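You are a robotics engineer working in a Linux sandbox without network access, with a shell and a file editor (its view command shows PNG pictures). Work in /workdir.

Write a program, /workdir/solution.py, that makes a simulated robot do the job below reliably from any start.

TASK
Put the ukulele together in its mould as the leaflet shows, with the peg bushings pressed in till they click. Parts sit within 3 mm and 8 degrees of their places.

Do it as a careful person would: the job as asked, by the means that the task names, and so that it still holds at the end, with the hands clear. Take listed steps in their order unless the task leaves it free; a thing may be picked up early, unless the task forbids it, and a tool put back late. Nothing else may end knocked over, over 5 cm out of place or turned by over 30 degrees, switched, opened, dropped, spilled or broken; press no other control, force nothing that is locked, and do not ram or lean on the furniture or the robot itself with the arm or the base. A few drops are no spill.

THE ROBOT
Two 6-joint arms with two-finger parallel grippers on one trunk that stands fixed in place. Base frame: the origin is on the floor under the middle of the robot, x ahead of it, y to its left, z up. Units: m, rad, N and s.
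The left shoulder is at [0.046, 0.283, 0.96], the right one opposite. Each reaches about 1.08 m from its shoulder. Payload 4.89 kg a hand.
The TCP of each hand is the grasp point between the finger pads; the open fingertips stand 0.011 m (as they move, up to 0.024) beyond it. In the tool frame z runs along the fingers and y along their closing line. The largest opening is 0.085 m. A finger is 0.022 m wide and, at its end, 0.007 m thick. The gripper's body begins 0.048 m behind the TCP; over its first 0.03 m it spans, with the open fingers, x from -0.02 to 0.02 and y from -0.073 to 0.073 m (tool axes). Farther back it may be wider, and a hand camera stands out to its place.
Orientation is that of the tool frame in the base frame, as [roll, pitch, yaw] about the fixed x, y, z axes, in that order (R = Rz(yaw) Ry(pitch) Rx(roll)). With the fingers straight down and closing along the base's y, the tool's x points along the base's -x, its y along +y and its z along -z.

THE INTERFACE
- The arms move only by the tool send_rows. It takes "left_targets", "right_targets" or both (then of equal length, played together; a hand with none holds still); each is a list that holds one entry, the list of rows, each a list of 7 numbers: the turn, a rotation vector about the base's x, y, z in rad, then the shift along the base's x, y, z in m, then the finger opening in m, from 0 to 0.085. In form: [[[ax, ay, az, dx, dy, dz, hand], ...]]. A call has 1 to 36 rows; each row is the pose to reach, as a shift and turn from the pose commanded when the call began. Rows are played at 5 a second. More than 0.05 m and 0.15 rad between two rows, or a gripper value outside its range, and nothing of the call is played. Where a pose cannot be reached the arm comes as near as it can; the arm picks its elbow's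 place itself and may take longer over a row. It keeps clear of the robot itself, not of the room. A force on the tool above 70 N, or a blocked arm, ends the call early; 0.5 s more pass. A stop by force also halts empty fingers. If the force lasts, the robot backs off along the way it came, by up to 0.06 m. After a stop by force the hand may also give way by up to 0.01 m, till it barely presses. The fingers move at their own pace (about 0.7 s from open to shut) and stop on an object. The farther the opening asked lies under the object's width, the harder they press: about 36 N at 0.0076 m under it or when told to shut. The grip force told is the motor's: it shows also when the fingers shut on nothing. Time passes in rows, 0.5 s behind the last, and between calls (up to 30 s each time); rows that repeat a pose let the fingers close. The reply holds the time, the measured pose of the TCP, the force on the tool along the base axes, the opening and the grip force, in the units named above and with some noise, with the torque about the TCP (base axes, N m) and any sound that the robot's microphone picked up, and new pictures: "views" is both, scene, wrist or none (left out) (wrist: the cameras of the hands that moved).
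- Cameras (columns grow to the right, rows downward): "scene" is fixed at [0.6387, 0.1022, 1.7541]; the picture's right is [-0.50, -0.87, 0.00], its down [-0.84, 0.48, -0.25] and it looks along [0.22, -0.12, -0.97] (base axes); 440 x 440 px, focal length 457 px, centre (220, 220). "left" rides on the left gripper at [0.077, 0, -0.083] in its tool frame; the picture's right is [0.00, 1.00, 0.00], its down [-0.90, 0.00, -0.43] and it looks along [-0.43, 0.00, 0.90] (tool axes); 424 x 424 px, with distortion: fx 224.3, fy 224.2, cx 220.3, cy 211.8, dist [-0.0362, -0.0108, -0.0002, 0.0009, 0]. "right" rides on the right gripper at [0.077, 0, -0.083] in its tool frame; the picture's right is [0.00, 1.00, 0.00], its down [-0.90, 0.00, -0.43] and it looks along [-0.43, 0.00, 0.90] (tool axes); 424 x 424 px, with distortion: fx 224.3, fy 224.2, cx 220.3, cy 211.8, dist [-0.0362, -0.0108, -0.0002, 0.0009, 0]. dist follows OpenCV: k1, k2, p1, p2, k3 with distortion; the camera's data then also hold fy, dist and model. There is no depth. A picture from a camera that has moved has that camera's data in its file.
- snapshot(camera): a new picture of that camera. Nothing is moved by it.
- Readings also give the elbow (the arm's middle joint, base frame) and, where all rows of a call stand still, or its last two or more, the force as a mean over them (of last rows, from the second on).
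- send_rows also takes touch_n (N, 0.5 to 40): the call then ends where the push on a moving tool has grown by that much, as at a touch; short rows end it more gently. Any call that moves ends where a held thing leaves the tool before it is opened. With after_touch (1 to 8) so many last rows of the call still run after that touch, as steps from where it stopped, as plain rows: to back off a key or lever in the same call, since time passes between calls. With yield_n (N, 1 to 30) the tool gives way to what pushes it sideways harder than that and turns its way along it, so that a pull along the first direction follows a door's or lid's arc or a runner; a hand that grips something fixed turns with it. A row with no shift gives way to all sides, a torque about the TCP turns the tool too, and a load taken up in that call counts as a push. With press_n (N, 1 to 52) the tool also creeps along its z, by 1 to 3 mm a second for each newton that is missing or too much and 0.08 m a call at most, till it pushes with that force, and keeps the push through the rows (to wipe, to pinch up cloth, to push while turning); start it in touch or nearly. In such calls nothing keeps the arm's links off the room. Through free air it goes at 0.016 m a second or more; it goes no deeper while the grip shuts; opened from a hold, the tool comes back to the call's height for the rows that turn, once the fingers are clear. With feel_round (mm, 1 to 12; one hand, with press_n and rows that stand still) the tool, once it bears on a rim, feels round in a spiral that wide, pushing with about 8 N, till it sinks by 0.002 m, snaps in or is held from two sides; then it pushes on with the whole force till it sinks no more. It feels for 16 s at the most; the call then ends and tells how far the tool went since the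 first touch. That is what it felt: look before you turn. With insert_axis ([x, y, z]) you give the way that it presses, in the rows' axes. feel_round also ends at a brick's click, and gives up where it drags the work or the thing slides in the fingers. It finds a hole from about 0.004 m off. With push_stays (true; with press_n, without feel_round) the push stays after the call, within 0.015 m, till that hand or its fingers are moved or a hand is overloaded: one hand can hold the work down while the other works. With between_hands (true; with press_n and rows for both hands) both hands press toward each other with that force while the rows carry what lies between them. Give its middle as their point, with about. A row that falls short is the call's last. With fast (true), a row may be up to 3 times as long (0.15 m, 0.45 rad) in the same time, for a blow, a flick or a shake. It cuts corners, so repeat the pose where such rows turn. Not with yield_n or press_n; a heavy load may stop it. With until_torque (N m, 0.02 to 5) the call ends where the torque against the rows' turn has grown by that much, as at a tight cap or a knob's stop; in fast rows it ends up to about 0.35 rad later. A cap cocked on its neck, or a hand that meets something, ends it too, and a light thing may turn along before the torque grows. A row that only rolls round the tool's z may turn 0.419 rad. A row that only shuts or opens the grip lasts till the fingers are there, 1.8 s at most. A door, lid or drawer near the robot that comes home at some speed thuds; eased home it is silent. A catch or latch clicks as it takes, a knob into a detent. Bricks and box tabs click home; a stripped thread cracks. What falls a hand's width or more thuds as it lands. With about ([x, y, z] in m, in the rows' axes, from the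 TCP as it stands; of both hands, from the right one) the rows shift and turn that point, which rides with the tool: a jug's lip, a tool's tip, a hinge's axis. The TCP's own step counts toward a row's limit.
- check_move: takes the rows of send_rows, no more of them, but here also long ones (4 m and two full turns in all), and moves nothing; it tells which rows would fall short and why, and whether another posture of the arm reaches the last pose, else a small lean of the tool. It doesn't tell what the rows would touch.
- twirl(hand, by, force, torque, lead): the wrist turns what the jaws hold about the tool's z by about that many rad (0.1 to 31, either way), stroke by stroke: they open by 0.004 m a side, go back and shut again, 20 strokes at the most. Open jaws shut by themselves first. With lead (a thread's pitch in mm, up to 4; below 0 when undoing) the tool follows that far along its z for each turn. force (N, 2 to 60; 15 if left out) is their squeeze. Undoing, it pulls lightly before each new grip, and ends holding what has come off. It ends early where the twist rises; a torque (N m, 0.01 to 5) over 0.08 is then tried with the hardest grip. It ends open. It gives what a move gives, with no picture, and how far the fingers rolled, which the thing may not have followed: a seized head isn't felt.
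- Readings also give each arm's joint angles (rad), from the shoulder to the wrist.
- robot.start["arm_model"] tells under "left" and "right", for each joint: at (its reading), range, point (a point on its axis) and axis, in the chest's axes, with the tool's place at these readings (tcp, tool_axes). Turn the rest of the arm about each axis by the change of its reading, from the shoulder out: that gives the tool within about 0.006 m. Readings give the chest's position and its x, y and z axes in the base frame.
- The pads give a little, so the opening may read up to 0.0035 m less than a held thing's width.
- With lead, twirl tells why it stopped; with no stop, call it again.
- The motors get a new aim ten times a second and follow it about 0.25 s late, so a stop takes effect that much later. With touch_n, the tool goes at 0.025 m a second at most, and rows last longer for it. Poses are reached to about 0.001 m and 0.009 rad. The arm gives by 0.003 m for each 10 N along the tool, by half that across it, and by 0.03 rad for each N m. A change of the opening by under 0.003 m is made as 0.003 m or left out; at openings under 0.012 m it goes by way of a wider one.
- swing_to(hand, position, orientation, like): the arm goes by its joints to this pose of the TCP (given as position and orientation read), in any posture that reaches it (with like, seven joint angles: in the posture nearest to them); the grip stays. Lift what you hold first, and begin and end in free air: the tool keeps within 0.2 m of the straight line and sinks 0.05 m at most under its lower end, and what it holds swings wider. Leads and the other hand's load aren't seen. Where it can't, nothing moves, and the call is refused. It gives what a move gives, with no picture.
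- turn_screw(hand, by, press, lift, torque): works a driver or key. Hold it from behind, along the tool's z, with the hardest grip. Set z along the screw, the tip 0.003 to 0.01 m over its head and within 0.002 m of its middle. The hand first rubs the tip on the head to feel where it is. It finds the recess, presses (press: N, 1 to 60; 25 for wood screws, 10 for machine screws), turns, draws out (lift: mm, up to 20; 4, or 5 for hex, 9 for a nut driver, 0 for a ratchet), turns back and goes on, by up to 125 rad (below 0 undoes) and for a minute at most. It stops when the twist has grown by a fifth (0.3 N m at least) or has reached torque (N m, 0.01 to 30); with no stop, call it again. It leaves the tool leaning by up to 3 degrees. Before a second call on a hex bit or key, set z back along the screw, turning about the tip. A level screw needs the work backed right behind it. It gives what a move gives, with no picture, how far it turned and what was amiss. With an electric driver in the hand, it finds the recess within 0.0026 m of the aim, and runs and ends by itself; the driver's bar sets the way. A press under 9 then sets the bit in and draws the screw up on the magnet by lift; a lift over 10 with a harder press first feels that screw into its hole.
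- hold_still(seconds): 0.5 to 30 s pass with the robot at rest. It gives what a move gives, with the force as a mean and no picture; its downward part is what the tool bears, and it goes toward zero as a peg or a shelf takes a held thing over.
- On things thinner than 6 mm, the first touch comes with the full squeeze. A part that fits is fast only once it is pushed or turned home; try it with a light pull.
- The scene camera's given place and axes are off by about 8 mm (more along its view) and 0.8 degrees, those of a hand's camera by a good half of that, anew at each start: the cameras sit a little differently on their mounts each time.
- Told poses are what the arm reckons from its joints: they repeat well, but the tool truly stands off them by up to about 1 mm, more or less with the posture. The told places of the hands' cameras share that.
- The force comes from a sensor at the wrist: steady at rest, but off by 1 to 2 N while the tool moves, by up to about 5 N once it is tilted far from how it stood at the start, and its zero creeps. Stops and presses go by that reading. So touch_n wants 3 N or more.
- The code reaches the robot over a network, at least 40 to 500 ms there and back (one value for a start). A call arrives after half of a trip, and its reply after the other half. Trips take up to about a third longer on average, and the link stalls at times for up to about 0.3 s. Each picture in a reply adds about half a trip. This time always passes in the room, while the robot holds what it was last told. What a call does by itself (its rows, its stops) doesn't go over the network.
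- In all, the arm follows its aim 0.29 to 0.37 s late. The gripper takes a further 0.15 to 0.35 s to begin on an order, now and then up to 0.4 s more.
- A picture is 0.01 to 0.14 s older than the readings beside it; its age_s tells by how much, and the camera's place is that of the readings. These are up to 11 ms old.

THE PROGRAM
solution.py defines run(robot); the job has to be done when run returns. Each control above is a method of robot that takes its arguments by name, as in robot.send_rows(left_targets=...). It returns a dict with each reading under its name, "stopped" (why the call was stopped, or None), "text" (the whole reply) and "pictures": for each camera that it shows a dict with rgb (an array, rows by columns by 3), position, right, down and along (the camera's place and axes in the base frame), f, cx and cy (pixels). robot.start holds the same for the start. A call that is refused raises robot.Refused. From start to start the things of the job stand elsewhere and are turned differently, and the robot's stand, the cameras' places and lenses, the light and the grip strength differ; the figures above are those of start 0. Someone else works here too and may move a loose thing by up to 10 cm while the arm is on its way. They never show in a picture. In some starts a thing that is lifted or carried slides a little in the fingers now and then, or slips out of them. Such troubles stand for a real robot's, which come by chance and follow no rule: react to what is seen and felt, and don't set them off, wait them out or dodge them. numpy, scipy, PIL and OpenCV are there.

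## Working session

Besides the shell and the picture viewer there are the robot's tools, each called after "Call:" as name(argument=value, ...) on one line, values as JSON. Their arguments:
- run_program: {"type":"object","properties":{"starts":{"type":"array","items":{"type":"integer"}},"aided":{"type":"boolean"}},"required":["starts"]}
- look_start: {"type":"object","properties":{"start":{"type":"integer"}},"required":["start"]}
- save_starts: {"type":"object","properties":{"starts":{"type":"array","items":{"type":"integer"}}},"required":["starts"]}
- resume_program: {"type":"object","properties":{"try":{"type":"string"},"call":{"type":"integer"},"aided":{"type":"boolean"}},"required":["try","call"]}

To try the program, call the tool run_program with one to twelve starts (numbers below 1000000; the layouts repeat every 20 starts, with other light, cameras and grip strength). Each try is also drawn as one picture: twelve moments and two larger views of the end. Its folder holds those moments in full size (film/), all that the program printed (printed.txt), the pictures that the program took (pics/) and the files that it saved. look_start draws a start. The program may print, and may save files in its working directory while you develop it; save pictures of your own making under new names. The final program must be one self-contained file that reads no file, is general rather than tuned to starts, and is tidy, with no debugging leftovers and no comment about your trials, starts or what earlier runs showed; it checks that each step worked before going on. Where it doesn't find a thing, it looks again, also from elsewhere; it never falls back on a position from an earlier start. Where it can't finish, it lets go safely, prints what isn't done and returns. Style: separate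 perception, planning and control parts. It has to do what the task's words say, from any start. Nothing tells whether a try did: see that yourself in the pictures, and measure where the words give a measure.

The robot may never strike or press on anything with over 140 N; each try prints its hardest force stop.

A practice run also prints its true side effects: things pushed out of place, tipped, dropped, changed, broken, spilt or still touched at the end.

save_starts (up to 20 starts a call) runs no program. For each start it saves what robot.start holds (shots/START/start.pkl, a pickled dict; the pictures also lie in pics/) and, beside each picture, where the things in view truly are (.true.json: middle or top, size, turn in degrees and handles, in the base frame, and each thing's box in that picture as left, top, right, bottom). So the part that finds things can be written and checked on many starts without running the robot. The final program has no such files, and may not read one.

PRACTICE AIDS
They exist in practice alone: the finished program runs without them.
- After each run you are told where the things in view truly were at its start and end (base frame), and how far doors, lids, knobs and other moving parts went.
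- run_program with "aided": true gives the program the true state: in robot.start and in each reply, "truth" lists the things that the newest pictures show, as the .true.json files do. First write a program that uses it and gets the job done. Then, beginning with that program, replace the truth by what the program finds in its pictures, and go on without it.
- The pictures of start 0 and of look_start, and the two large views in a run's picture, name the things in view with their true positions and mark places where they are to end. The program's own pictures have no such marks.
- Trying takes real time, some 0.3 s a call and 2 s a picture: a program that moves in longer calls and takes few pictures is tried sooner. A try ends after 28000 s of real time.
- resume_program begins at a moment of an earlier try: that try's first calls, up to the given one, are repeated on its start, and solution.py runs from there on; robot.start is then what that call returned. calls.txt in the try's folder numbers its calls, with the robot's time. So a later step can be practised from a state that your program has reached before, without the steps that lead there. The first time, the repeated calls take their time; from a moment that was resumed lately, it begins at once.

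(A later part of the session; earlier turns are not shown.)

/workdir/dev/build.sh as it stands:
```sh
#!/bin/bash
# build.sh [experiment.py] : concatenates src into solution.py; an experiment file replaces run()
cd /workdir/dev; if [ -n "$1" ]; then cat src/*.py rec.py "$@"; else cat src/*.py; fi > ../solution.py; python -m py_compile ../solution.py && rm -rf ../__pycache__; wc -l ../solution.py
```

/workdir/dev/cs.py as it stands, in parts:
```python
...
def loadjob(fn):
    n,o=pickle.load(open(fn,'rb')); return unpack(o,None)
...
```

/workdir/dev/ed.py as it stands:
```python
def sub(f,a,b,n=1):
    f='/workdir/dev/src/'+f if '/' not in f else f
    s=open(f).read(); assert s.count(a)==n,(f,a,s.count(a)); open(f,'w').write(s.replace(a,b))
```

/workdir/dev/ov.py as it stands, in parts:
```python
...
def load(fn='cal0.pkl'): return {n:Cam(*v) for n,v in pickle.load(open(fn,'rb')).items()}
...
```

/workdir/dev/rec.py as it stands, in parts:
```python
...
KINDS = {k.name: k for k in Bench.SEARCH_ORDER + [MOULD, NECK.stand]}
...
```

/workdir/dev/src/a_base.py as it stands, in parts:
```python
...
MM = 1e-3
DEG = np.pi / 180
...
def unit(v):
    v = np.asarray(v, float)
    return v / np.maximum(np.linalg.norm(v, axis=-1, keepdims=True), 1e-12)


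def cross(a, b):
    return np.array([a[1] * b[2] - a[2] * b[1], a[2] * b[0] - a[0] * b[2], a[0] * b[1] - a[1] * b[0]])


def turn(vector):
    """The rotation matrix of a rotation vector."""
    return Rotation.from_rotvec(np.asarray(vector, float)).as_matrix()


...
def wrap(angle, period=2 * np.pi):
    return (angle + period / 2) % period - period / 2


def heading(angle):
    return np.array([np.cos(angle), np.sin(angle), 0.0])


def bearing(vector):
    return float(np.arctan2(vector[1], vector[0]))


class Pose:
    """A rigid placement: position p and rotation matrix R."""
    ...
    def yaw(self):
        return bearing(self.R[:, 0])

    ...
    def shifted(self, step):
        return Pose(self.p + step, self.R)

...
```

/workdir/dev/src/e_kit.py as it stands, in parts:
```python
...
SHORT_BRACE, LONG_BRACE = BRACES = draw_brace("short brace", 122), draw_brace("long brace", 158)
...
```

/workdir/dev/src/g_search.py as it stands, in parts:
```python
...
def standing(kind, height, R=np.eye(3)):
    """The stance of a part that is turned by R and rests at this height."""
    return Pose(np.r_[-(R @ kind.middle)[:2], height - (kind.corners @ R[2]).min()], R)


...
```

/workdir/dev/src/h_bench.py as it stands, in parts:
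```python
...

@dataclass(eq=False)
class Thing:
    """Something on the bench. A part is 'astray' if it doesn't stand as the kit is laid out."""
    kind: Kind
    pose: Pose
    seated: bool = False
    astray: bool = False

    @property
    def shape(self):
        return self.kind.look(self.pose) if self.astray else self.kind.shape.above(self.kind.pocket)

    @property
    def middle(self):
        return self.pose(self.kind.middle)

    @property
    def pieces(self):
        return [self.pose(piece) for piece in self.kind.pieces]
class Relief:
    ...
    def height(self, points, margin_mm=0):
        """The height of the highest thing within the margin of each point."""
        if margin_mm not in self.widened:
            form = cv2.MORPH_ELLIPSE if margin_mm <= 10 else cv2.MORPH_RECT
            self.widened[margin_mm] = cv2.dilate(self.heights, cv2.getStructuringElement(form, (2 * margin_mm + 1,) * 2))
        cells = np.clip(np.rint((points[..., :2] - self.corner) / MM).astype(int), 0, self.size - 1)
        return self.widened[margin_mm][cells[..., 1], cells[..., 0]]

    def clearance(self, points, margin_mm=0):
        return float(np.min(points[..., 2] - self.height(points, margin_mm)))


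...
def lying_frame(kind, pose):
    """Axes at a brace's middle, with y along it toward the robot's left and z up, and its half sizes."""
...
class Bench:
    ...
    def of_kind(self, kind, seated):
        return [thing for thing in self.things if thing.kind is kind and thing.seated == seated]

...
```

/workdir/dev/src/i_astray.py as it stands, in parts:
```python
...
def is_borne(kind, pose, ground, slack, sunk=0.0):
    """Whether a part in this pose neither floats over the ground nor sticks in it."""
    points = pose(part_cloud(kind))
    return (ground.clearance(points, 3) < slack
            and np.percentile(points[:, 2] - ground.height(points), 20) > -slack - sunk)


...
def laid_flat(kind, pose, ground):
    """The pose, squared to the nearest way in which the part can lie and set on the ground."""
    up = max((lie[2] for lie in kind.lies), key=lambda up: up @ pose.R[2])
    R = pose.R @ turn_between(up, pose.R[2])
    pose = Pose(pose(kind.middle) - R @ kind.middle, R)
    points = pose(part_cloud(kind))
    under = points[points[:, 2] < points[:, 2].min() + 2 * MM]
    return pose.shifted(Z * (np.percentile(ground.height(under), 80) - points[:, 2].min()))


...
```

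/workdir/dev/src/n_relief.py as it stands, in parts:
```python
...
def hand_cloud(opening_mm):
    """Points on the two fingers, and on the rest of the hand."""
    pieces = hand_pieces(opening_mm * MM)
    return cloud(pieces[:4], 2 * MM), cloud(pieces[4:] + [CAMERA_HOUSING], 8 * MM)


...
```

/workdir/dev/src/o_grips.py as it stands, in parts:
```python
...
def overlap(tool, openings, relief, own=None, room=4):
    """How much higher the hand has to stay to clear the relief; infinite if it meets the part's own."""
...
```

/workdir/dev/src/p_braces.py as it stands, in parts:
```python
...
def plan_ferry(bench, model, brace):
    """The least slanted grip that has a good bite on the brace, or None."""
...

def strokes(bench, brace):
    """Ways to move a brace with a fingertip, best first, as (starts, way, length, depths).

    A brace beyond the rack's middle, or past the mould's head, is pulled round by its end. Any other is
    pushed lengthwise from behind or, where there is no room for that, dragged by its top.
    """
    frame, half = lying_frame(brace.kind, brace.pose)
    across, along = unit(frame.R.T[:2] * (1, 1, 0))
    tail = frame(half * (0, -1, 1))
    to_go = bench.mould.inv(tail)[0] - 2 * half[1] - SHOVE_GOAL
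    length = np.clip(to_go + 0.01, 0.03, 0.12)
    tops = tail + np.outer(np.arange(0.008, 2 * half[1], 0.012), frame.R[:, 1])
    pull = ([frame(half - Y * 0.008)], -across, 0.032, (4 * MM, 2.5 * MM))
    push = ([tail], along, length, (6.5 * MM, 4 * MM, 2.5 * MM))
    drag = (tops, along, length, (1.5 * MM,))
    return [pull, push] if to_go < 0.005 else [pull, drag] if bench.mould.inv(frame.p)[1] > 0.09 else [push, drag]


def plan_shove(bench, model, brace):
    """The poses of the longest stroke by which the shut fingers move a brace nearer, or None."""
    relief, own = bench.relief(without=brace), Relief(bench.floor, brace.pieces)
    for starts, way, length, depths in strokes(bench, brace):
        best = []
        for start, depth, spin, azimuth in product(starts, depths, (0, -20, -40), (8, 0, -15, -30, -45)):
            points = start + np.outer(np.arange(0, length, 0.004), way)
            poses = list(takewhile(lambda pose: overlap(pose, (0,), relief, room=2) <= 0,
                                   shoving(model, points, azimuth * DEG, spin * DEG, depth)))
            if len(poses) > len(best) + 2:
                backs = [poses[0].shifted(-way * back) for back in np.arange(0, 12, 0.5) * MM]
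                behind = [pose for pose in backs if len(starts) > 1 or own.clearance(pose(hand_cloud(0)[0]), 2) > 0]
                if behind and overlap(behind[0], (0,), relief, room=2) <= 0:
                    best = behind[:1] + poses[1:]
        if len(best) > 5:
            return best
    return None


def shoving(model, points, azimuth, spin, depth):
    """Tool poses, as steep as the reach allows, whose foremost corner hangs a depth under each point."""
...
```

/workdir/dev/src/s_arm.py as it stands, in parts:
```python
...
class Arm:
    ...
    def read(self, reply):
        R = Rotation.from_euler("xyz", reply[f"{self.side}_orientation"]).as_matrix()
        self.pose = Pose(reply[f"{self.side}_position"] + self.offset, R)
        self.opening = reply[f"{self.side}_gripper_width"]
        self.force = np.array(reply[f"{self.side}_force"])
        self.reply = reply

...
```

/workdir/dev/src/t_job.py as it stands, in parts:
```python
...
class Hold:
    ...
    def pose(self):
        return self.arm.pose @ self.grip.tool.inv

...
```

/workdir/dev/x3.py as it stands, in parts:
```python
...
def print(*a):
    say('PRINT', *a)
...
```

```bash
cd /workdir/dev; cat > d5.py <<'E'
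import pickle,sys,numpy as np
np.set_printoptions(suppress=True,precision=1)
for run in sys.argv[1:]:
    st,log=pickle.load(open(f'/workdir/runs/{run}/log.pkl','rb'))
    for k,(m,kw,r) in enumerate(log):
        if kw.get('touch_n')==12:
            rows=np.array(kw['left_targets'][0]); p0=np.array(log[k-1][2]['left_position']); p1=np.array(r['left_position'])
            print(run,k,len(rows),'asked',rows[-1,3:6]*1e3,'went',(p1-p0)*1e3,'from',p0*1e3,'F',r['left_force'],'w',r['left_gripper_width'],'dt %.1f'%(r['t']-log[k-1][2]['t']),(r['stopped'] or '')[:40],r.get('heard'))
E
python d5.py 041_start141 041_start144 041_start146 041_start148 041_start143 041_start159; grep -n "def leaning" -A12 src/*.py; cat src/d_hand.py
```

```text
041_start141 29 27 asked [ 19.7 113.3   0. ] went [ 19.6 112.8   0.1] from [1014.4   91.2  787.3] F [-0.3, -0.5, 0.6] w 0.0 dt 6.5  None
041_start141 45 27 asked [ 22.  112.8   0.1] went [ 22.1 112.5   0.1] from [1013.3   92.   786.5] F [-0.6, 0.0, 0.8] w 0.0 dt 6.5  None
041_start141 61 26 asked [ 24.6 108.7   0. ] went [ 24.4 108.5   0.7] from [1010.9   94.   785.6] F [-0.2, -0.3, 0.8] w 0.0 dt 6.2  None
041_start141 77 26 asked [ 26.6 108.2   0.1] went [ 26.3 108.5   0.3] from [1010.3   95.2  786. ] F [-0.3, -0.7, 0.3] w 0.0 dt 6.2  None
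041_start141 93 25 asked [ 27.  103.8   0. ] went [ 26.9 103.4   0.1] from [1009.2   96.4  785.3] F [-0.5, -0.9, 1.3] w 0.0 dt 6.1  None
041_start141 109 9 asked [ 8.  39.2 -0.1] went [ 8.3 38.9 -0.2] from [1004.9   99.9  770. ] F [0.0, -0.6, 0.8] w 0.0 dt 2.8  None
041_start141 125 18 asked [15.  70.3 -0.1] went [15.2 69.7  0. ] from [1013.   157.1  773.3] F [-1.1, -1.9, 3.8] w 0.0 dt 4.6  None
041_start141 141 7 asked [ 6.9 32.3 -0. ] went [ 6.6 32.6 -0.1] from [1021.2  182.   769.3] F [-0.2, -0.6, 0.6] w 0.0 dt 2.4  None
041_start141 156 7 asked [-27.6   6.3  -0.3] went [-27.5   6.3  -0.2] from [1054.2  318.8  769.5] F [-0.3, 0.3, 0.5] w 0.0 dt 2.3  None
041_start141 170 7 asked [-32.   -1.5  -0.8] went [-32.   -0.5  -0.2] from [1030.9  322.7  769.7] F [-0.2, 0.1, 0.2] w 0.0 dt 2.5  None
041_start141 379 7 asked [-26.4   0.5   1.1] went [-26.5   0.3   1.9] from [1064.1  150.4  780.9] F [0.1, -0.1, 0.6] w 0.0 dt 2.3  None
041_start141 394 29 asked [ -4.2 111.9   1.8] went [ -4.1 111.4   1.8] from [1039.9   24.9  779.4] F [-0.6, -1.1, 2.9] w 0.0 dt 6.6  None
041_start144 29 29 asked [ 10.2 120.   -1.8] went [  9.5 119.5  -1.6] from [1005.6   44.4  775.1] F [1.0, 0.0, 1.1] w 0.0 dt 7.0  None
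041_start144 45 29 asked [ 12.4 119.7  -0.1] went [ 12.9 119.4   0.3] from [1001.5   65.8  773. ] F [0.6, 0.2, 1.0] w 0.0 dt 6.9  None
041_start144 61 29 asked [ 10.6 118.1  -0.4] went [ 10.8 118.   -0.3] from [1001.1   86.1  773.7] F [0.1, 0.0, 0.6] w 0.0 dt 6.9  None
041_start144 125 18 asked [ 1.5 71.1 -0.4] went [ 1.5 71.2 -1. ] from [1002.2  156.7  779.9] F [0.7, 0.2, 0.5] w 0.0 dt 4.6  None
041_start144 189 19 asked [ 1.1 75.3 -0.4] went [ 0.9 75.1  0. ] from [1003.4  180.5  778.4] F [1.2, -0.2, -0.1] w 0.0 dt 4.8  None
041_start144 419 18 asked [ 1.4 71.1 -0.5] went [ 1.2 71.8 -0.5] from [1002.6  156.8  779.8] F [0.8, -0.8, 0.2] w 0.0 dt 4.6  None
041_start146 29 27 asked [ 16.3 113.6  -0.3] went [ 16.  113.2  -0.6] from [1003.    90.9  772.5] F [0.2, 0.0, 0.3] w 0.0 dt 6.6  None
041_start146 45 7 asked [ 1.3 32.  -0.1] went [ 1.6 31.6 -0.2] from [1001.5  105.5  771.3] F [0.6, -0.2, 0.4] w 0.0 dt 2.4  None
041_start146 61 17 asked [ 1.5 70.2 -0.4] went [ 1.2 70.4 -1. ] from [1004.3  138.3  774.3] F [0.2, 0.0, 0.0] w 0.0 dt 4.4  None
041_start148 29 24 asked [27.6 96.2 -0. ] went [27.1 95.7 -0.2] from [1004.3  107.2  774.8] F [-0.7, -0.1, -0.7] w 0.0 dt 5.8  None
041_start148 45 20 asked [23.8 81.1 -0. ] went [24.3 81.2 -0.3] from [1005.2  122.   774.5] F [-0.4, 0.0, -0.7] w 0.0 dt 5.0  None
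041_start148 62 17 asked [20.8 68.9  0.1] went [20.7 68.3 -0.1] from [1006.5  135.7  774.1] F [-0.7, -0.2, -0.8] w 0.0 dt 4.4  None
041_start148 78 16 asked [20.6 60.6 -0.8] went [20.5 60.8  0.4] from [1006.4  152.7  777.3] F [-0.6, -1.6, 2.2] w 0.0 dt 4.1  None
041_start143 29 28 asked [  1.2 115.   -0.1] went [  1.4 115.1  -0.6] from [1012.9   68.8  774.3] F [-0.3, -0.3, -1.4] w 0.0 dt 6.4  None
041_start159 29 25 asked [ 14.6 106.    0.1] went [ 14.2 106.1  -1.3] from [1016.6  101.   785.4] F [-0.3, -0.6, -0.9] w 0.0 dt 7.1  None
041_start159 45 23 asked [16.4 97.6  0. ] went [16.3 97.1 -0.4] from [1014.8  108.9  784.1] F [0.3, -0.6, -0.2] w 0.0 dt 5.8  None
041_start159 61 5 asked [ 4.6 24.7 -0. ] went [ 4.5 24.7  0. ] from [1006.6  114.   767.5] F [-0.4, -0.8, -0.4] w 0.0 dt 2.2  None
041_start159 78 17 asked [12.4 66.8 -1.6] went [12.5 66.9  0.1] from [1009.4  150.6  773.9] F [-0.5, -2.0, 3.2] w 0.0 dt 4.3  None
041_start159 94 7 asked [ 6.  32.4  0. ] went [ 5.9 32.6 -0.4] from [1019.3  186.5  768.9] F [-0.3, -0.8, -0.6] w 0.0 dt 2.6  None
041_start159 109 7 asked [-29.    4.6  -0.4] went [-29.1   4.4   0. ] from [1050.1  331.   769.6] F [0.2, -0.1, -0.8] w 0.0 dt 2.5  None
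041_start159 172 7 asked [-29.5   4.1   1.1] went [-29.8   4.    1.6] from [1086.9  167.2  774. ] F [-0.1, -0.1, 1.3] w 0.0 dt 2.6  None
041_start159 187 7 asked [-26.3  -3.7   1.7] went [-26.8  -3.5   1.7] from [1076.2  169.5  777.6] F [0.4, -1.2, -0.7] w 0.0 dt 2.5  None
src/i_astray.py:38:def leanings(kind):
src/i_astray.py-39-    """The turns in which a part may lie with one end propped up."""
src/i_astray.py-40-    sizes = np.ptp(kind.corners, axis=0)
src/i_astray.py-41-    signs = (1,) if kind.turns == 2 and not kind.is_round else (1, -1)
src/i_astray.py-42-    for R, sign in product(kind.lies, signs):
src/i_astray.py-43-        along = R[:, sizes.argmax()]
src/i_astray.py-44-        for rise in np.arange(0.013, min(0.6 * sizes.max(), 0.075), 0.014) if abs(along[2]) < 0.5 else ():
src/i_astray.py-45-            yield turn(unit(cross(Z, along)) * sign * np.arcsin(rise / sizes.max())) @ R
src/i_astray.py-46-
src/i_astray.py-47-
src/i_astray.py-48-def sightings(pictures, kind, bench, low, high, count, propped=False):
src/i_astray.py-49-    """Poses between two corners in which a part may lie or lean, on any side and on any level, best first."""
src/i_astray.py-50-    for picture, other in product(pictures, bench.things):
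--
src/m_kinematics.py:7:def leaning(azimuth, lean, camera_ahead=True):
src/m_kinematics.py-8-    """A tool that points down and by 'lean' toward 'azimuth', and closes across that way.
src/m_kinematics.py-9-
src/m_kinematics.py-10-    With the camera ahead, a lean of 25 degrees makes it look straight down.
src/m_kinematics.py-11-    """
src/m_kinematics.py-12-    down = np.diag([1.0, -1, -1] if camera_ahead else [-1.0, 1, -1])
src/m_kinematics.py-13-    return turn(Z * azimuth) @ turn(-Y * lean) @ down
src/m_kinematics.py-14-
src/m_kinematics.py-15-
src/m_kinematics.py-16-def looking(target, distance, R):
src/m_kinematics.py-17-    """The tool pose with orientation R whose camera sees the target clear above the fingers."""
src/m_kinematics.py-18-    camera = Pose(R=R) @ CAMERA_MOUNT
src/m_kinematics.py-19-    return Pose(target - camera(unit([0, -0.27, 1]) * distance), R)


# The gripper, in its tool frame.
CAMERA_MOUNT = Pose([0.0769, 0, -0.0834], [[0, -0.9026, -0.4305], [1, 0, 0], [0, -0.4305, 0.9026]])
WIDEST = 0.085
FINGER_WIDTH = 0.022


def fingertip(opening):
    """How far the fingertips stand beyond the TCP; they swing forward as they close."""
    return np.sqrt(0.0575 ** 2 - (0.037 - (WIDEST - opening) / 2) ** 2) - 0.033


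def hand_pieces(opening):
    """The gripper as convex pieces: fingers, their links, the body and the camera."""
    y, tip = opening / 2 / MM, fingertip(opening) / MM
    sections = [
        (11, [(y, tip), (y + 7, tip), (y + 7, tip - 38), (y, tip - 38)]),
        (8, [(y + 7, tip - 4), (y + 13, tip - 8), (y + 16, tip - 38), (y + 2, tip - 38)]),
        (14, [(y + 2, tip - 36), (y + 14, tip - 36), (y + 31, tip - 48), (y + 31, tip - 57), (y + 2, tip - 52)]),
        (20, [(y + 1, tip - 42), (y + 8, tip - 38), (y + 15, tip - 45), (21, -78), (6, -74)]),
        (14, [(y + 20, tip - 47), (y + 31, tip - 48), (58 + y / 4, -62 - y / 2), (58 + y / 4, -95), (28, -90)]),
    ]
    pieces = [np.array([(x, side * a, b) for x in (-half, half) for a, b in corners]) * MM
              for half, corners in sections for side in (-1, 1)]
    return pieces + [block(0, 0, 62, 32, -80, -58), turned((76, -63), (76, -190))]


CAMERA_HOUSING = block(70, 0, 64, 56, -135, -70)


def finger_edges(opening):
    """The edges of the fingers that show in the hand's own camera."""
    y, tip = opening / 2 / MM, fingertip(opening) / MM
    lines = []
    for side in (-1, 1):
        for a, b, outward, tint, count in [
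                ((-11, 0.08, -7), (-11, 0.08, -30), -X, DARKER, 8),
                ((-5, -0.12, -0.38), (4, -0.12, -0.38), Z, DARKER, 5),
                ((11, 1.43, -8), (11, 1.43, -33), -Y, LIGHTER, 8),
                ((11, 6.64, -18), (11, 6.64, -33), Y, LIGHTER, 8),
                ((11, 2.5, -37.5), (11, 5.8, -37.5), -Z, LIGHTER, 4)]:
            mirror = np.array([1, side, 1])
            lines.append(line(np.add(a, (0, y, tip)) * mirror, np.add(b, (0, y, tip)) * mirror,
                              outward * mirror, tint, count))
    return Shape(*lines)


def ahead(tool):
    """The level direction that is up in the picture of the tool's camera."""
    return unit(cross(Z, tool.R[:, 1]))


def way_out(tool):
    """The steepest way up between the pads."""
    return unit(Z - tool.R[:, 1] * tool.R[2, 1])
```

```bash
cd /workdir/dev; cat ed.py; cat > e6.py <<'E'
from ed import sub
sub('p_braces.py','''def strokes(bench, brace):
    """Ways to move a brace with a fingertip, best first, as (starts, way, length, depths).
''','''@dataclass
class Stroke:
    """A fingertip's way from one of some starts, at one of some depths. It may have to be 'square' to its way."""
    starts: list
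    way: np.ndarray
    length: float
    depths: tuple
    square: bool = False

    def worth(self, poses):
        """How far it can be relied on to move the brace, in poses."""
        skew = wrap(bearing(poses[0].R[:, 1]) - bearing(self.way), np.pi) / DEG if self.square and poses else 0
        return len(poses) * (1 if -7 < skew < 3 else 0.4 if skew < 0 else 0.2)


def strokes(bench, brace):
    """Ways to move a brace with a fingertip, best first.
''')
sub('p_braces.py','''    pull = ([frame(half - Y * 0.008)], -across, 0.032, (4 * MM, 2.5 * MM))
    push = ([tail], along, length, (6.5 * MM, 4 * MM, 2.5 * MM))
    drag = (tops, along, length, (1.5 * MM,))
''','''    pull = Stroke([frame(half - Y * 0.008)], -across, 0.032, (4, 2.5))
    push = Stroke([tail], along, length, (6.5, 4, 2.5), square=True)
    drag = Stroke(tops, along, length, (1.5,))
''')
sub('p_braces.py','''    for starts, way, length, depths in strokes(bench, brace):
        best = []
        for start, depth, spin, azimuth in product(starts, depths, (0, -20, -40), (8, 0, -15, -30, -45)):
            points = start + np.outer(np.arange(0, length, 0.004), way)
            poses = list(takewhile(lambda pose: overlap(pose, (0,), relief, room=2) <= 0,
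                                   shoving(model, points, azimuth * DEG, spin * DEG, depth)))
            if len(poses) > len(best) + 2:
                backs = [poses[0].shifted(-way * back) for back in np.arange(0, 12, 0.5) * MM]
                behind = [pose for pose in backs if len(starts) > 1 or own.clearance(pose(hand_cloud(0)[0]), 2) > 0]
                if behind and overlap(behind[0], (0,), relief, room=2) <= 0:
                    best = behind[:1] + poses[1:]
        if len(best) > 5:
            return best
''','''    for stroke in strokes(bench, brace):
        best, square = [], (bearing(stroke.way) - np.pi / 2) * stroke.square
        for start, depth, spin, azimuth in product(stroke.starts, stroke.depths, (0, -20, -40), (8, -1, -20, -38, -50)):
            points = start + np.outer(np.arange(0, stroke.length, 0.004), stroke.way)
            poses = list(takewhile(lambda pose: overlap(pose, (0,), relief, room=2) <= 0,
                                   shoving(model, points, square + azimuth * DEG, spin * DEG, depth * MM)))
            if len(poses) > 5 and stroke.worth(poses) > 1.15 * stroke.worth(best):
                backs = [poses[0].shifted(-stroke.way * back) for back in np.arange(0, 12, 0.5) * MM]
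                behind = [pose for pose in backs
                          if len(stroke.starts) > 1 or own.clearance(pose(hand_cloud(0)[0]), 2) > 0]
                if behind and overlap(behind[0], (0,), relief, room=2) <= 0:
                    best = behind[:1] + poses[1:]
        if best:
            return best
''')
sub('h_bench.py','''        """The height of the highest thing within the margin of each point."""
        if margin_mm not in self.widened:
            form = cv2.MORPH_ELLIPSE if margin_mm <= 10 else cv2.MORPH_RECT
            self.widened[margin_mm] = cv2.dilate(self.heights, cv2.getStructuringElement(form, (2 * margin_mm + 1,) * 2))
''','''        """The height of the highest thing within the margin of each point, or the lowest for a margin below 0."""
        if margin_mm not in self.widened:
            form = cv2.MORPH_ELLIPSE if margin_mm <= 10 else cv2.MORPH_RECT
            widen = cv2.dilate if margin_mm > 0 else cv2.erode
            self.widened[margin_mm] = widen(self.heights, cv2.getStructuringElement(form, (2 * abs(margin_mm) + 1,) * 2))
''')
sub('i_astray.py','np.percentile(points[:, 2] - ground.height(points), 20)','np.percentile(points[:, 2] - ground.height(points, -2), 20)')
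sub('i_astray.py','np.percentile(ground.height(under), 80)','np.percentile(ground.height(under, -1), 80)')
E
python e6.py; grep -n "def wrap" -A4 src/a_base.py; cat > d6.py <<'E'
exec(open('/workdir/dev/cs.py').read())
import time,re
for run in sys.argv[1:]:
    job=loadjob(f'/workdir/runs/{run}/state00.pkl'); b=job.bench
    for l in open(f'/workdir/runs/{run}/trace.txt'):
        m=re.match(r'\s*shove (\w+ brace) \[(.*?)\] yaw(\S+) up\[(.*?)\] (.*)',l)
        if not m: continue
        kind=KINDS[m[1]]; c=np.array(m[2].split(),float)*MM; up=unit(np.array(m[4].split(),float)); yaw=float(m[3])*DEG
        y=heading(yaw+np.pi/2); y=unit(y-up*(y@up)) if abs(up[2])>.7 else y; up=unit(up-y*(y@up)); R=np.c_[cross(y,up),y,up]
        t=b.of_kind(kind,False)[0]; t.pose=Pose(c-R@kind.middle,R)
        t0=time.time(); p=plan_shove(b,job.models['left'],t)
        if p:
            way=p[-1].p-p[0].p; fr,half=lying_frame(kind,t.pose)
            print(run[-3:],m[1][0],c*1e3,m[3],'was',m[5][:38],'| now lean %.0f az %.0f skew %.0f'%(np.degrees(np.arccos(-p[0].R[2,2])),np.degrees(bearing(p[0].R[:,2])),np.degrees(wrap(bearing(p[0].R[:,1])-bearing(fr.R[:,1]),np.pi))),way*1e3,'depth %.1f'%((fr(half*(0,-1,1))[2]-p[0](hand_cloud(0)[0])[:,2].min())*1e3),'%.0fs'%(time.time()-t0))
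        else: print(run,c,'NONE')
E
python d6.py 041_start141 041_start144 041_start146 041_start148 041_start143 041_start159 041_start154 041_start147 041_start158; python fc.py '041_start144' b
```

```text
def sub(f,a,b,n=1):
    f='/workdir/dev/src/'+f if '/' not in f else f
    s=open(f).read(); assert s.count(a)==n,(f,a,s.count(a)); open(f,'w').write(s.replace(a,b))
52:def wrap(angle, period=2 * np.pi):
53-    return (angle + period / 2) % period - period / 2
54-
55-
56-def heading(angle):
141 s [1022.3  163.3  753.7] -189.1 was lean29 az8 [ 19.71 113.28   0.08] call | now lean 24 az -29 skew -20 [ 18.88 110.06  -0.05] depth 6.5 1s
141 s [1022.2  163.8  753.3] -190.4 was lean28 az8 [ 22.01 112.79   0.05] call | now lean 24 az -31 skew -20 [ 21.2  109.75  -0.02] depth 6.5 1s
141 s [1022.4  165.8  752.8] -192.1 was lean28 az8 [ 24.55 108.71   0.05] call | now lean 23 az -32 skew -20 [ 23.35 105.33  -0.02] depth 6.5 0s
141 s [1022.3  167.1  753. ] -193.4 was lean27 az8 [ 26.65 108.12   0.03] call | now lean 23 az -34 skew -20 [ 25.38 104.98   0.  ] depth 6.5 0s
141 s [1022.4  167.6  752.6] -194.3 was lean27 az8 [ 27.01 103.79   0.03] call | now lean 23 az -34 skew -20 [ 25.99 100.7    0.  ] depth 6.5 1s
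141 s [1015.1  170.4  743.5] -11.0 was lean23 az0 [ 7.99 39.27 -0.02] call 10 | now lean 22 az -12 skew 18 [ 7.95 38.69 -0.05] depth 2.5 0s
141 s [1017.4  201.   743.1] -11.7 was lean19 az-15 [15.08 70.38 -0.08] call  | now lean 18 az -20 skew -8 [14.6 70.5  0. ] depth 1.5 1s
141 s [1030.7  253.   743.2] -12.1 was lean21 az8 [ 6.9  32.27  0.  ] call 13 | now lean 19 az -13 skew -1 [ 6.5  30.31  0.  ] depth 4.0 0s
141 s [1032.2  276.5  743.5] -13.1 was lean21 az-15 [-27.6    6.33  -0.39] ca | now lean 22 az -20 skew -7 [-28.28   6.2   -0.41] depth 4.0 0s
141 s [1015.7  278.2  743.6] -178.5 was lean14 az-15 [-31.93  -1.62  -0.78] ca | now lean 14 az -20 skew -22 [-33.    -1.84  -0.78] depth 4.0 0s
141 l [1061.6   87.1  753.8] 0.3 was lean42 az8 [-26.38   0.43   1.12] call | now lean 42 az 8 skew 8 [-25.38   0.42   1.12] depth 4.0 0s
141 l [1045.2   86.   752. ] 5.3 was lean46 az-30 [ -4.23 111.83   1.81] ca | now lean 48 az -38 skew -43 [ -4.66 110.77   2.14] depth 1.5 3s
144 s [1008.7  115.6  744.8] -182.6 was lean34 az8 [ 10.21 120.05   0.32] call | now lean 29 az -41 skew -2 [  6.44 100.86  -0.1 ] depth 4.0 1s
144 s [1005.1  136.6  744.5] -184.1 was lean29 az8 [ 12.4  119.72  -0.03] call | now lean 26 az -42 skew -1 [ 4.68 61.61 -0.02] depth 6.5 0s
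144 s [1002.2  153.9  744.6] -184.0 was lean22 az-15 [ 10.62 118.1   -0.43] ca | now lean 24 az -42 skew -1 [ 3.21 45.89  0.  ] depth 6.5 0s
041_start144 [0.99 0.2  0.75] NONE
041_start144 [0.99 0.2  0.75] NONE
041_start144 [0.99 0.2  0.75] NONE
146 s [1006.5  162.6  745.5] -187.5 was lean21 az-15 [ 16.3  113.66  -0.29] ca | now lean 23 az 1 skew 8 [14.91 98.67 -0.16] depth 4.0 0s
146 s [998.9 177.5 745.4] -1.2 was lean21 az0 [ 1.34 31.99 -0.07] call 43 | now lean 21 az -39 skew 0 [ 2.54 61.99 -0.3 ] depth 4.0 0s
146 s [998.4 203.7 745.1] -180.1 was lean18 az-30 [ 1.48 70.21 -0.4 ] call  | now lean 19 az -38 skew 0 [ 1.03 54.27 -0.26] depth 4.0 0s
148 s [1019.1  176.   745.2] -195.8 was lean24 az8 [27.71 96.26 -0.01] call 27 | now lean 21 az -36 skew -1 [26.64 95.49  0.05] depth 4.0 0s
148 s [1020.3  191.3  746. ] -196.3 was lean22 az8 [23.72 81.1   0.  ] call 43 | now lean 19 az -17 skew -1 [22.93 79.78  0.04] depth 4.0 0s
148 s [1020.9  201.6  745.1] -197.1 was lean19 az-15 [20.84 68.9   0.07] call  | now lean 20 az -37 skew -1 [20.56 68.1   0.06] depth 4.0 0s
148 s [1020.   206.6  745.1] -199.1 was lean18 az-15 [20.55 60.58  0.08] call  | now lean 19 az -39 skew 18 [12.66 37.54  0.07] depth 6.5 0s
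143 s [1011.2  139.7  745.3] 1.5 was lean29 az0 [  1.2  114.96  -0.08] call | now lean 27 az -18 skew -2 [  0.61 117.71  -0.47] depth 4.0 0s
159 s [1021.4  173.5  752.7] -186.9 was lean28 az8 [ 14.66 106.01   0.03] call | now lean 39 az -45 skew -5 [ 8.33 87.49 -2.06] depth 6.5 0s
159 s [1021.7  181.1  752.1] -188.6 was lean27 az8 [16.39 97.61  0.  ] call 43 | now lean 23 az -29 skew -20 [15.37 94.42 -0.07] depth 6.5 0s
159 s [1013.8  186.2  743.7] -9.8 was lean22 az0 [ 4.58 24.64 -0.02] call 59 | now lean 27 az -60 skew -13 [ 4.51 26.11  0.  ] depth 4.0 0s
159 s [1015.2  206.7  743.2] -10.2 was lean19 az-15 [12.47 66.81 -0.08] call  | now lean 19 az -38 skew -9 [12.04 66.93  0.  ] depth 1.5 1s
159 s [1026.7  257.5  742.7] -10.5 was lean20 az8 [ 6.   32.45  0.  ] call 92 | now lean 18 az -30 skew -20 [ 5.65 30.48  0.  ] depth 4.0 0s
159 s [1029.9  287.7  743.9] -189.5 was lean20 az-15 [-28.96   4.6   -0.45] ca | now lean 20 az -20 skew -11 [-30.02   4.53  -0.45] depth 4.0 0s
159 l [1073.3  103.5  752.2] -188.8 was lean43 az-15 [-29.5    4.15   1.16] ca | now lean 43 az -20 skew -11 [-30.58   4.     1.16] depth 15.5 0s
159 l [1082.   106.1  748.5] 8.0 was lean47 az8 [-26.19  -3.66   1.74] call | now lean 47 az 8 skew 14 [-25.92  -3.64   1.42] depth 4.0 0s
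154 s [1008.8  115.3  743.4] -178.4 was lean30 az-45 [-0.   80.15  0.1 ] call  | now lean 28 az -36 skew -38 [ 0.12 88.51 -0.03] depth 2.5 0s
154 s [1009.4  180.7  743. ] -178.7 was lean26 az8 [ 0.49 27.65  0.  ] call 41 | now lean 24 az 0 skew -1 [ 0.44 31.   -0.05] depth 4.0 0s
154 s [1007.6  205.3  743. ] 2.5 was lean19 az-30 [-1.45 67.05 -0.37] call  | now lean 15 az 8 skew 6 [-1.27 68.17 -0.37] depth 1.5 0s
154 s [1006.9  251.   743. ] 2.2 was lean19 az-45 [-0.28 23.36 -0.16] call  | now lean 20 az -50 skew -33 [-0.51 27.3  -0.14] depth 1.5 0s
147 s [1010.   161.6  745.9] 5.2 was lean30 az8 [ -5.27 115.76  -0.16] call | now lean 29 az 4 skew -1 [ -5.48 114.89  -0.2 ] depth 4.0 0s
147 l [1073.2  121.6  751.6] -188.7 was lean41 az-15 [-29.9    4.15   0.98] ca | now lean 41 az -20 skew -11 [-30.99   3.98   0.98] depth 14.3 0s
147 l [1071.1  121.6  751.8] -180.5 was lean44 az8 [-26.13   0.91   1.36] call | now lean 44 az 8 skew 8 [-26.13   0.88   1.36] depth 4.1 0s
158 s [1028.   115.9  753.6] -182.9 was lean38 az0 [  9.54 118.85   0.73] call | now lean 36 az -41 skew -4 [  6.   118.35   0.  ] depth 4.0 1s
144:33 short brace 3 tilt 0 -> [-0.9  0.8 -1. ] 0 0.98 6s
144:49 short brace 3 tilt 0 -> [-2.1  1.1 -1.1] 12 0.94 5s
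144:65 short brace 3 tilt 0 -> [-1.2  0.6 -1.2] 0 0.98 5s
```

```bash
cd /workdir/dev; python - <<'E'
from ed import sub
sub('p_braces.py','0.4 if skew < 0 else 0.2','0.6 if skew < 0 else 0.15')
E
cat > d7.py <<'E'
exec(open('/workdir/dev/cs.py').read())
import time,re
job=loadjob(f'/workdir/runs/041_start144/state00.pkl'); b=job.bench; kind=SHORT_BRACE; t=b.of_kind(kind,False)[0]
print(b.mould.p)
for R0,xs in ((np.eye(3),(997.3,998.5)),(turn(Y*np.pi/2),(999.8,1001))):
  for x in xs:
    for y in range(130,280,20):
        t.pose=standing(kind,b.floor,R0).shifted((x*MM,y*MM,0))
        f=plan_ferry(b,job.models['left'],t)
        p=None if f else plan_shove(b,job.models['left'],t)
        if p:
            way=p[-1].p-p[0].p; fr,half=lying_frame(kind,t.pose)
            print(x,y,'lean %.0f az %.0f skew %.0f'%(np.degrees(np.arccos(-p[0].R[2,2])),np.degrees(bearing(p[0].R[:,2])),np.degrees(wrap(bearing(p[0].R[:,1])-bearing(fr.R[:,1]),np.pi))),way*1e3,'depth %.1f'%((fr(half*(0,-1,1))[2]-p[0](hand_cloud(0)[0])[:,2].min())*1e3))
        else: print(x,y,'ferry' if f else 'NONE')
E
python d7.py; cat src/n_relief.py
```

```text
[ 0.96 -0.    0.74]
997.3 130 lean 24 az -20 skew -2 [  2.91 112.94  -0.61] depth 6.5
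997.3 150 lean 22 az -20 skew -1 [ 2.27 93.17 -0.54] depth 6.5
997.3 170 lean 20 az -20 skew -1 [ 1.62 73.41 -0.42] depth 6.5
997.3 190 lean 20 az -38 skew 0 [ 1.09 61.15 -0.34] depth 6.5
997.3 210 lean 18 az -38 skew 1 [ 0.93 50.27 -0.29] depth 4.0
997.3 230 lean 17 az -38 skew 1 [ 0.62 30.52 -0.2 ] depth 4.0
997.3 250 ferry
997.3 270 ferry
998.5 130 lean 26 az -38 skew -1 [  2.44 120.09  -0.49] depth 6.5
998.5 150 lean 24 az -38 skew -1 [  1.91 100.51  -0.44] depth 6.5
998.5 170 lean 22 az -38 skew -0 [ 1.36 80.93 -0.36] depth 6.5
998.5 190 lean 20 az -38 skew 0 [ 1.24 69.53 -0.34] depth 4.0
998.5 210 lean 19 az -38 skew 0 [ 0.93 50.27 -0.26] depth 4.0
998.5 230 lean 17 az -38 skew 1 [ 0.31 30.76 -0.1 ] depth 4.0
998.5 250 ferry
998.5 270 ferry
999.8 130 lean 27 az -1 skew -1 [ 3.05 70.45 -0.09] depth 4.0
999.8 150 lean 24 az -1 skew -1 [ 1.92 50.47 -0.12] depth 4.0
999.8 170 lean 22 az -38 skew -0 [ 0.54 41.57 -0.12] depth 6.5
999.8 190 lean 15 az 8 skew 8 [ 1.69 84.24 -0.37] depth 1.5
999.8 210 lean 19 az -38 skew 0 [ 0.67 33.98 -0.17] depth 2.5
999.8 230 lean 17 az -1 skew 18 [ 0.42 23.99 -0.09] depth 2.5
999.8 250 lean 15 az 8 skew 8 [ 0.85 28.12 -0.17] depth 1.5
999.8 270 ferry
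1001 130 lean 27 az -1 skew -1 [ 2.67 70.45 -0.05] depth 4.0
1001 150 lean 24 az -38 skew -1 [ 1.25 57.53 -0.2 ] depth 4.0
1001 170 lean 21 az -20 skew -1 [ 0.97 41.65 -0.2 ] depth 6.5
1001 190 lean 17 az 8 skew 8 [ 2.13 84.3  -0.4 ] depth 1.5
1001 210 lean 19 az -38 skew 0 [ 0.67 33.98 -0.17] depth 2.5
1001 230 lean 18 az 8 skew 8 [ 0.41 23.06 -0.06] depth 2.5
1001 250 lean 16 az 8 skew 8 [ 0.85 28.12 -0.15] depth 1.5
1001 270 ferry


def cloud(pieces, pitch):
    """Points all over convex pieces, about a pitch apart."""
    found = []
    for piece in pieces:
        faces = piece[ConvexHull(piece, qhull_options="QJ").simplices]
        count = int(np.ptp(piece, axis=0).max() / pitch) + 2
        shares = np.array([(i, j, count - i - j) for i in range(count + 1) for j in range(count + 1 - i)]) / count
        points = np.r_[piece, (shares @ faces).reshape(-1, 3)]
        found.append(points[np.unique(np.floor(points / pitch), axis=0, return_index=True)[1]])
        found.append(piece)
    return np.concatenate(found)


@lru_cache(maxsize=None)
def hand_cloud(opening_mm):
    """Points on the two fingers, and on the rest of the hand."""
    pieces = hand_pieces(opening_mm * MM)
    return cloud(pieces[:4], 2 * MM), cloud(pieces[4:] + [CAMERA_HOUSING], 8 * MM)


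@lru_cache(maxsize=None)
def part_cloud(kind):
    return cloud(kind.pieces, max(kind.radius / 15, 2 * MM))


def straight(start, end, pace):
    """Poses along a straight line, at most a pace apart."""
    distance, angle = start.apart(end)
    count = int(max(distance / pace, angle / 0.12)) + 1
    return [start.toward(end, k / count) for k in range(1, count + 1)]


def paced(poses, pace):
    """Evenly spread poses along the way through the given ones, at most a pace apart."""
    steps = np.array([a.apart(b) for a, b in zip(poses, poses[1:])]) / (pace, 0.1)
    marks = np.r_[0, np.cumsum(steps.max(1) + 1e-6)]
    places = np.interp(np.linspace(0, marks[-1], int(marks[-1]) + 2)[1:-1], marks, np.arange(len(poses)))
    return [poses[int(place)].toward(poses[int(place) + 1], place % 1) for place in places] + poses[-1:]


def clear_of(relief, pose, points, margin):
    """The pose, raised if need be so that the points are the margin above everything."""
    return pose.shifted(Z * max(0.0, margin - relief.clearance(pose(points), 4)))


def high_route(model, relief, start, end, points):
    """A quick route that rises enough for the points, given in the tool frame, to pass well over everything."""
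    def raised(pose, level):
        return model.in_reach(pose.shifted(Z * max(0.0, level - pose(points)[:, 2].min())))

    for level in relief.heights.min() + np.arange(0.0, 0.26, 0.025):
        first, last = raised(start, level), raised(end, level)
        across = model.route(first, last)
        checked = [first] + across
        checked += [a.toward(b, 0.5) for a, b in zip(checked, across)]
        if all(relief.clearance(pose(points), 10) > 0.018 for pose in checked):
            break
    rise = model.route(start, first) if np.linalg.norm(first.p - start.p) > MM else []
    sink = model.route(last, end) if np.linalg.norm(last.p - end.p) > MM else []
    return rise + rise[-1:] + across + across[-1:] * bool(sink) + sink


def even_path(bench, relief, start, end):
    """The corners of a path that keeps to even ground within easy reach."""
    grid = bench.places(np.arange(-400, 300, 10), np.arange(-300, 160, 10))
    nodes = np.r_[[start, end], grid]
    around = nodes[:, None] + np.array([heading(angle) for angle in np.arange(0, 360, 30) * DEG]) * 0.012
    u, v, _ = bench.mould.inv(nodes).T / MM
    toll = (1 + 5 * np.minimum((relief.height(nodes, 22) - relief.height(around).min(1)) / 0.03, 1.5)
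            + 5 * (v > -35) + 20 * ((v < -265) | (u < -390) | (u > 250)))
    a, b = cKDTree(nodes[:, :2]).query_pairs(0.024, output_type="ndarray").T
    costs = (np.linalg.norm((nodes[a] - nodes[b])[:, :2], axis=1) + 1e-6) * (toll[a] + toll[b])
    graph = coo_matrix((costs, (a, b)), shape=(len(nodes),) * 2)
    onward, path = dijkstra(graph, directed=False, indices=1, return_predecessors=True)[1], [0]
    while path[-1] != 1:
        path.append(onward[path[-1]] if onward[path[-1]] >= 0 else 1)
    return nodes[path]


def low_route(model, relief, start, end, path, points):
    """A slow route for a load: the TCP follows the path, and the points keep just over the relief."""
    first, last = model.posture(start), model.posture(end)
    pitch = turn_vector(turn_between(end.R[2], start.R[2]))
    swing = (last - first) @ (1, 0, 0, 0, 0, -1)
    yaw = swing + wrap(Pose(R=end.R @ turn(-pitch) @ start.R.T).yaw - swing)
    marks = np.r_[0, np.cumsum(np.linalg.norm(np.diff(path[:, :2], axis=0), axis=1) + 1e-6)]
    shares = np.linspace(0, 1, int(max(marks[-1] / 0.004, abs(yaw) / 0.04, np.linalg.norm(pitch) / 0.04)) + 2)
    poses = []
    for share in shares:
        place = [np.interp(share * marks[-1], marks, path[:, axis]) for axis in (0, 1)]
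        pose = Pose(np.r_[place, start.toward(end, share).p[2]], turn(Z * yaw * share) @ start.R @ turn(pitch * share))
        poses.append(model.in_reach(pose) if 0 < share < 1 else pose)
    least = np.array([pose.p[2] + 6 * MM - relief.clearance(pose(points), 8) for pose in poses])
    least[[0, -1]] = np.maximum(least[[0, -1]], (start.p[2], end.p[2]))
    heights = np.max(least - 0.004 * np.abs(np.subtract.outer(*[np.arange(len(poses))] * 2)), axis=1)
    across = [model.in_reach(pose.at_height(height), 0.3) for pose, height in zip(poses, heights)]
    return (straight(start, across[0], 0.007) + paced(across, 0.01)
            + (straight(across[-1], end, 0.007) if heights[-1] > end.p[2] + MM else [end]))
```

```bash
cd /workdir/dev; sed -i '1s/.*/STATE = None; FIRST = 0; LAST = 20; DROPS = 0.0; LIMIT = 2400/' x3.py; ./build.sh x3.py; timeout 500 python p1.py ../runs/040_start131/state00.pkl 2>&1 | tail -22
```

```text
2985 ../solution.py
0 short brace left A [0 0] w7 lean30 az0 0.3s 0.2s rows 66 step 10 0.10 reach True minclear 5.0 gap med 8 max 68
   fetch rows 37 step 10 0.02 reach True minclear 6.0 gap med 9 max 53 [0.76 0.2  0.76]
1 long brace right A [  0 -10] w7 lean34 az0 1.9s 0.2s rows 56 step 10 0.10 reach True minclear 5.0 gap med 11 max 37
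2 soundboard left A [34. 24.] w67 lean38 az-26 0.7s 0.1s rows 47 step 10 0.00 reach True minclear 5.0 gap med 9 max 44
3 tuning peg left A [0 0] w13 lean26 az-30 0.5s 0.2s rows 44 step 10 0.00 reach True minclear 5.0 gap med 6 max 58
4 tuning peg left A [0 0] w13 lean26 az-30 0.2s 0.1s rows 39 step 10 0.00 reach True minclear 5.0 gap med 6 max 54
5 tuning peg left A [0 0] w13 lean26 az-30 0.2s 0.2s rows 44 step 10 0.00 reach True minclear 5.0 gap med 6 max 55
6 tuning peg left A [0 0] w13 lean18 az-60 0.3s 0.2s rows 48 step 10 0.00 reach True minclear 6.0 gap med 6 max 58
7 neck left A [-115    0] w39 lean38 az-90 0.2s 0.1s rows 15 step 10 0.00 reach True minclear 6.0 gap med 27 max 42
8 peg bushing left A [0 0] w12 lean26 az-30 0.5s 0.2s rows 61 step 10 0.01 reach True minclear 6.0 gap med 13 max 66
9 peg bushing left A [0 0] w12 lean26 az-30 0.3s 0.2s rows 63 step 10 0.02 reach True minclear 6.0 gap med 8 max 67
10 peg bushing left A [0 0] w12 lean26 az-30 0.2s 0.2s rows 68 step 10 0.01 reach True minclear 6.0 gap med 12 max 66
11 peg bushing left A [0 0] w12 lean26 az-30 0.2s 0.2s rows 70 step 10 0.01 reach True minclear 6.0 gap med 9 max 67
12 fretboard left A [0 0] w41 lean42 az-90 0.4s 0.1s rows 50 step 10 0.00 reach True minclear 5.0 gap med 13 max 68
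13 bridge right A [0 0] w24 lean26 az0 0.4s 0.1s rows 61 step 10 0.10 reach True minclear 6.0 gap med 7 max 60
14 nut left A [0 0] w4 lean26 az0 0.2s 0.1s rows 56 step 10 0.10 reach True minclear 6.0 gap med 9 max 66
15 saddle right A [0 0] w3 lean26 az0 0.2s 0.1s rows 21 step 10 0.10 reach True minclear 5.0 gap med 13 max 61
16 bridge pin right A [0 0] w7 lean14 az-15 0.5s 0.1s rows 42 step 10 0.01 reach True minclear 6.0 gap med 6 max 61
17 bridge pin right A [0 0] w7 lean10 az0 0.3s 0.1s rows 38 step 10 0.00 reach True minclear 5.0 gap med 6 max 61
18 bridge pin right A [0 0] w7 lean10 az-30 0.3s 0.1s rows 33 step 10 0.01 reach True minclear 5.0 gap med 6 max 59
19 bridge pin right A [0 0] w7 lean6 az-30 0.2s 0.1s rows 28 step 10 0.01 reach True minclear 5.0 gap med 7 max 61
```

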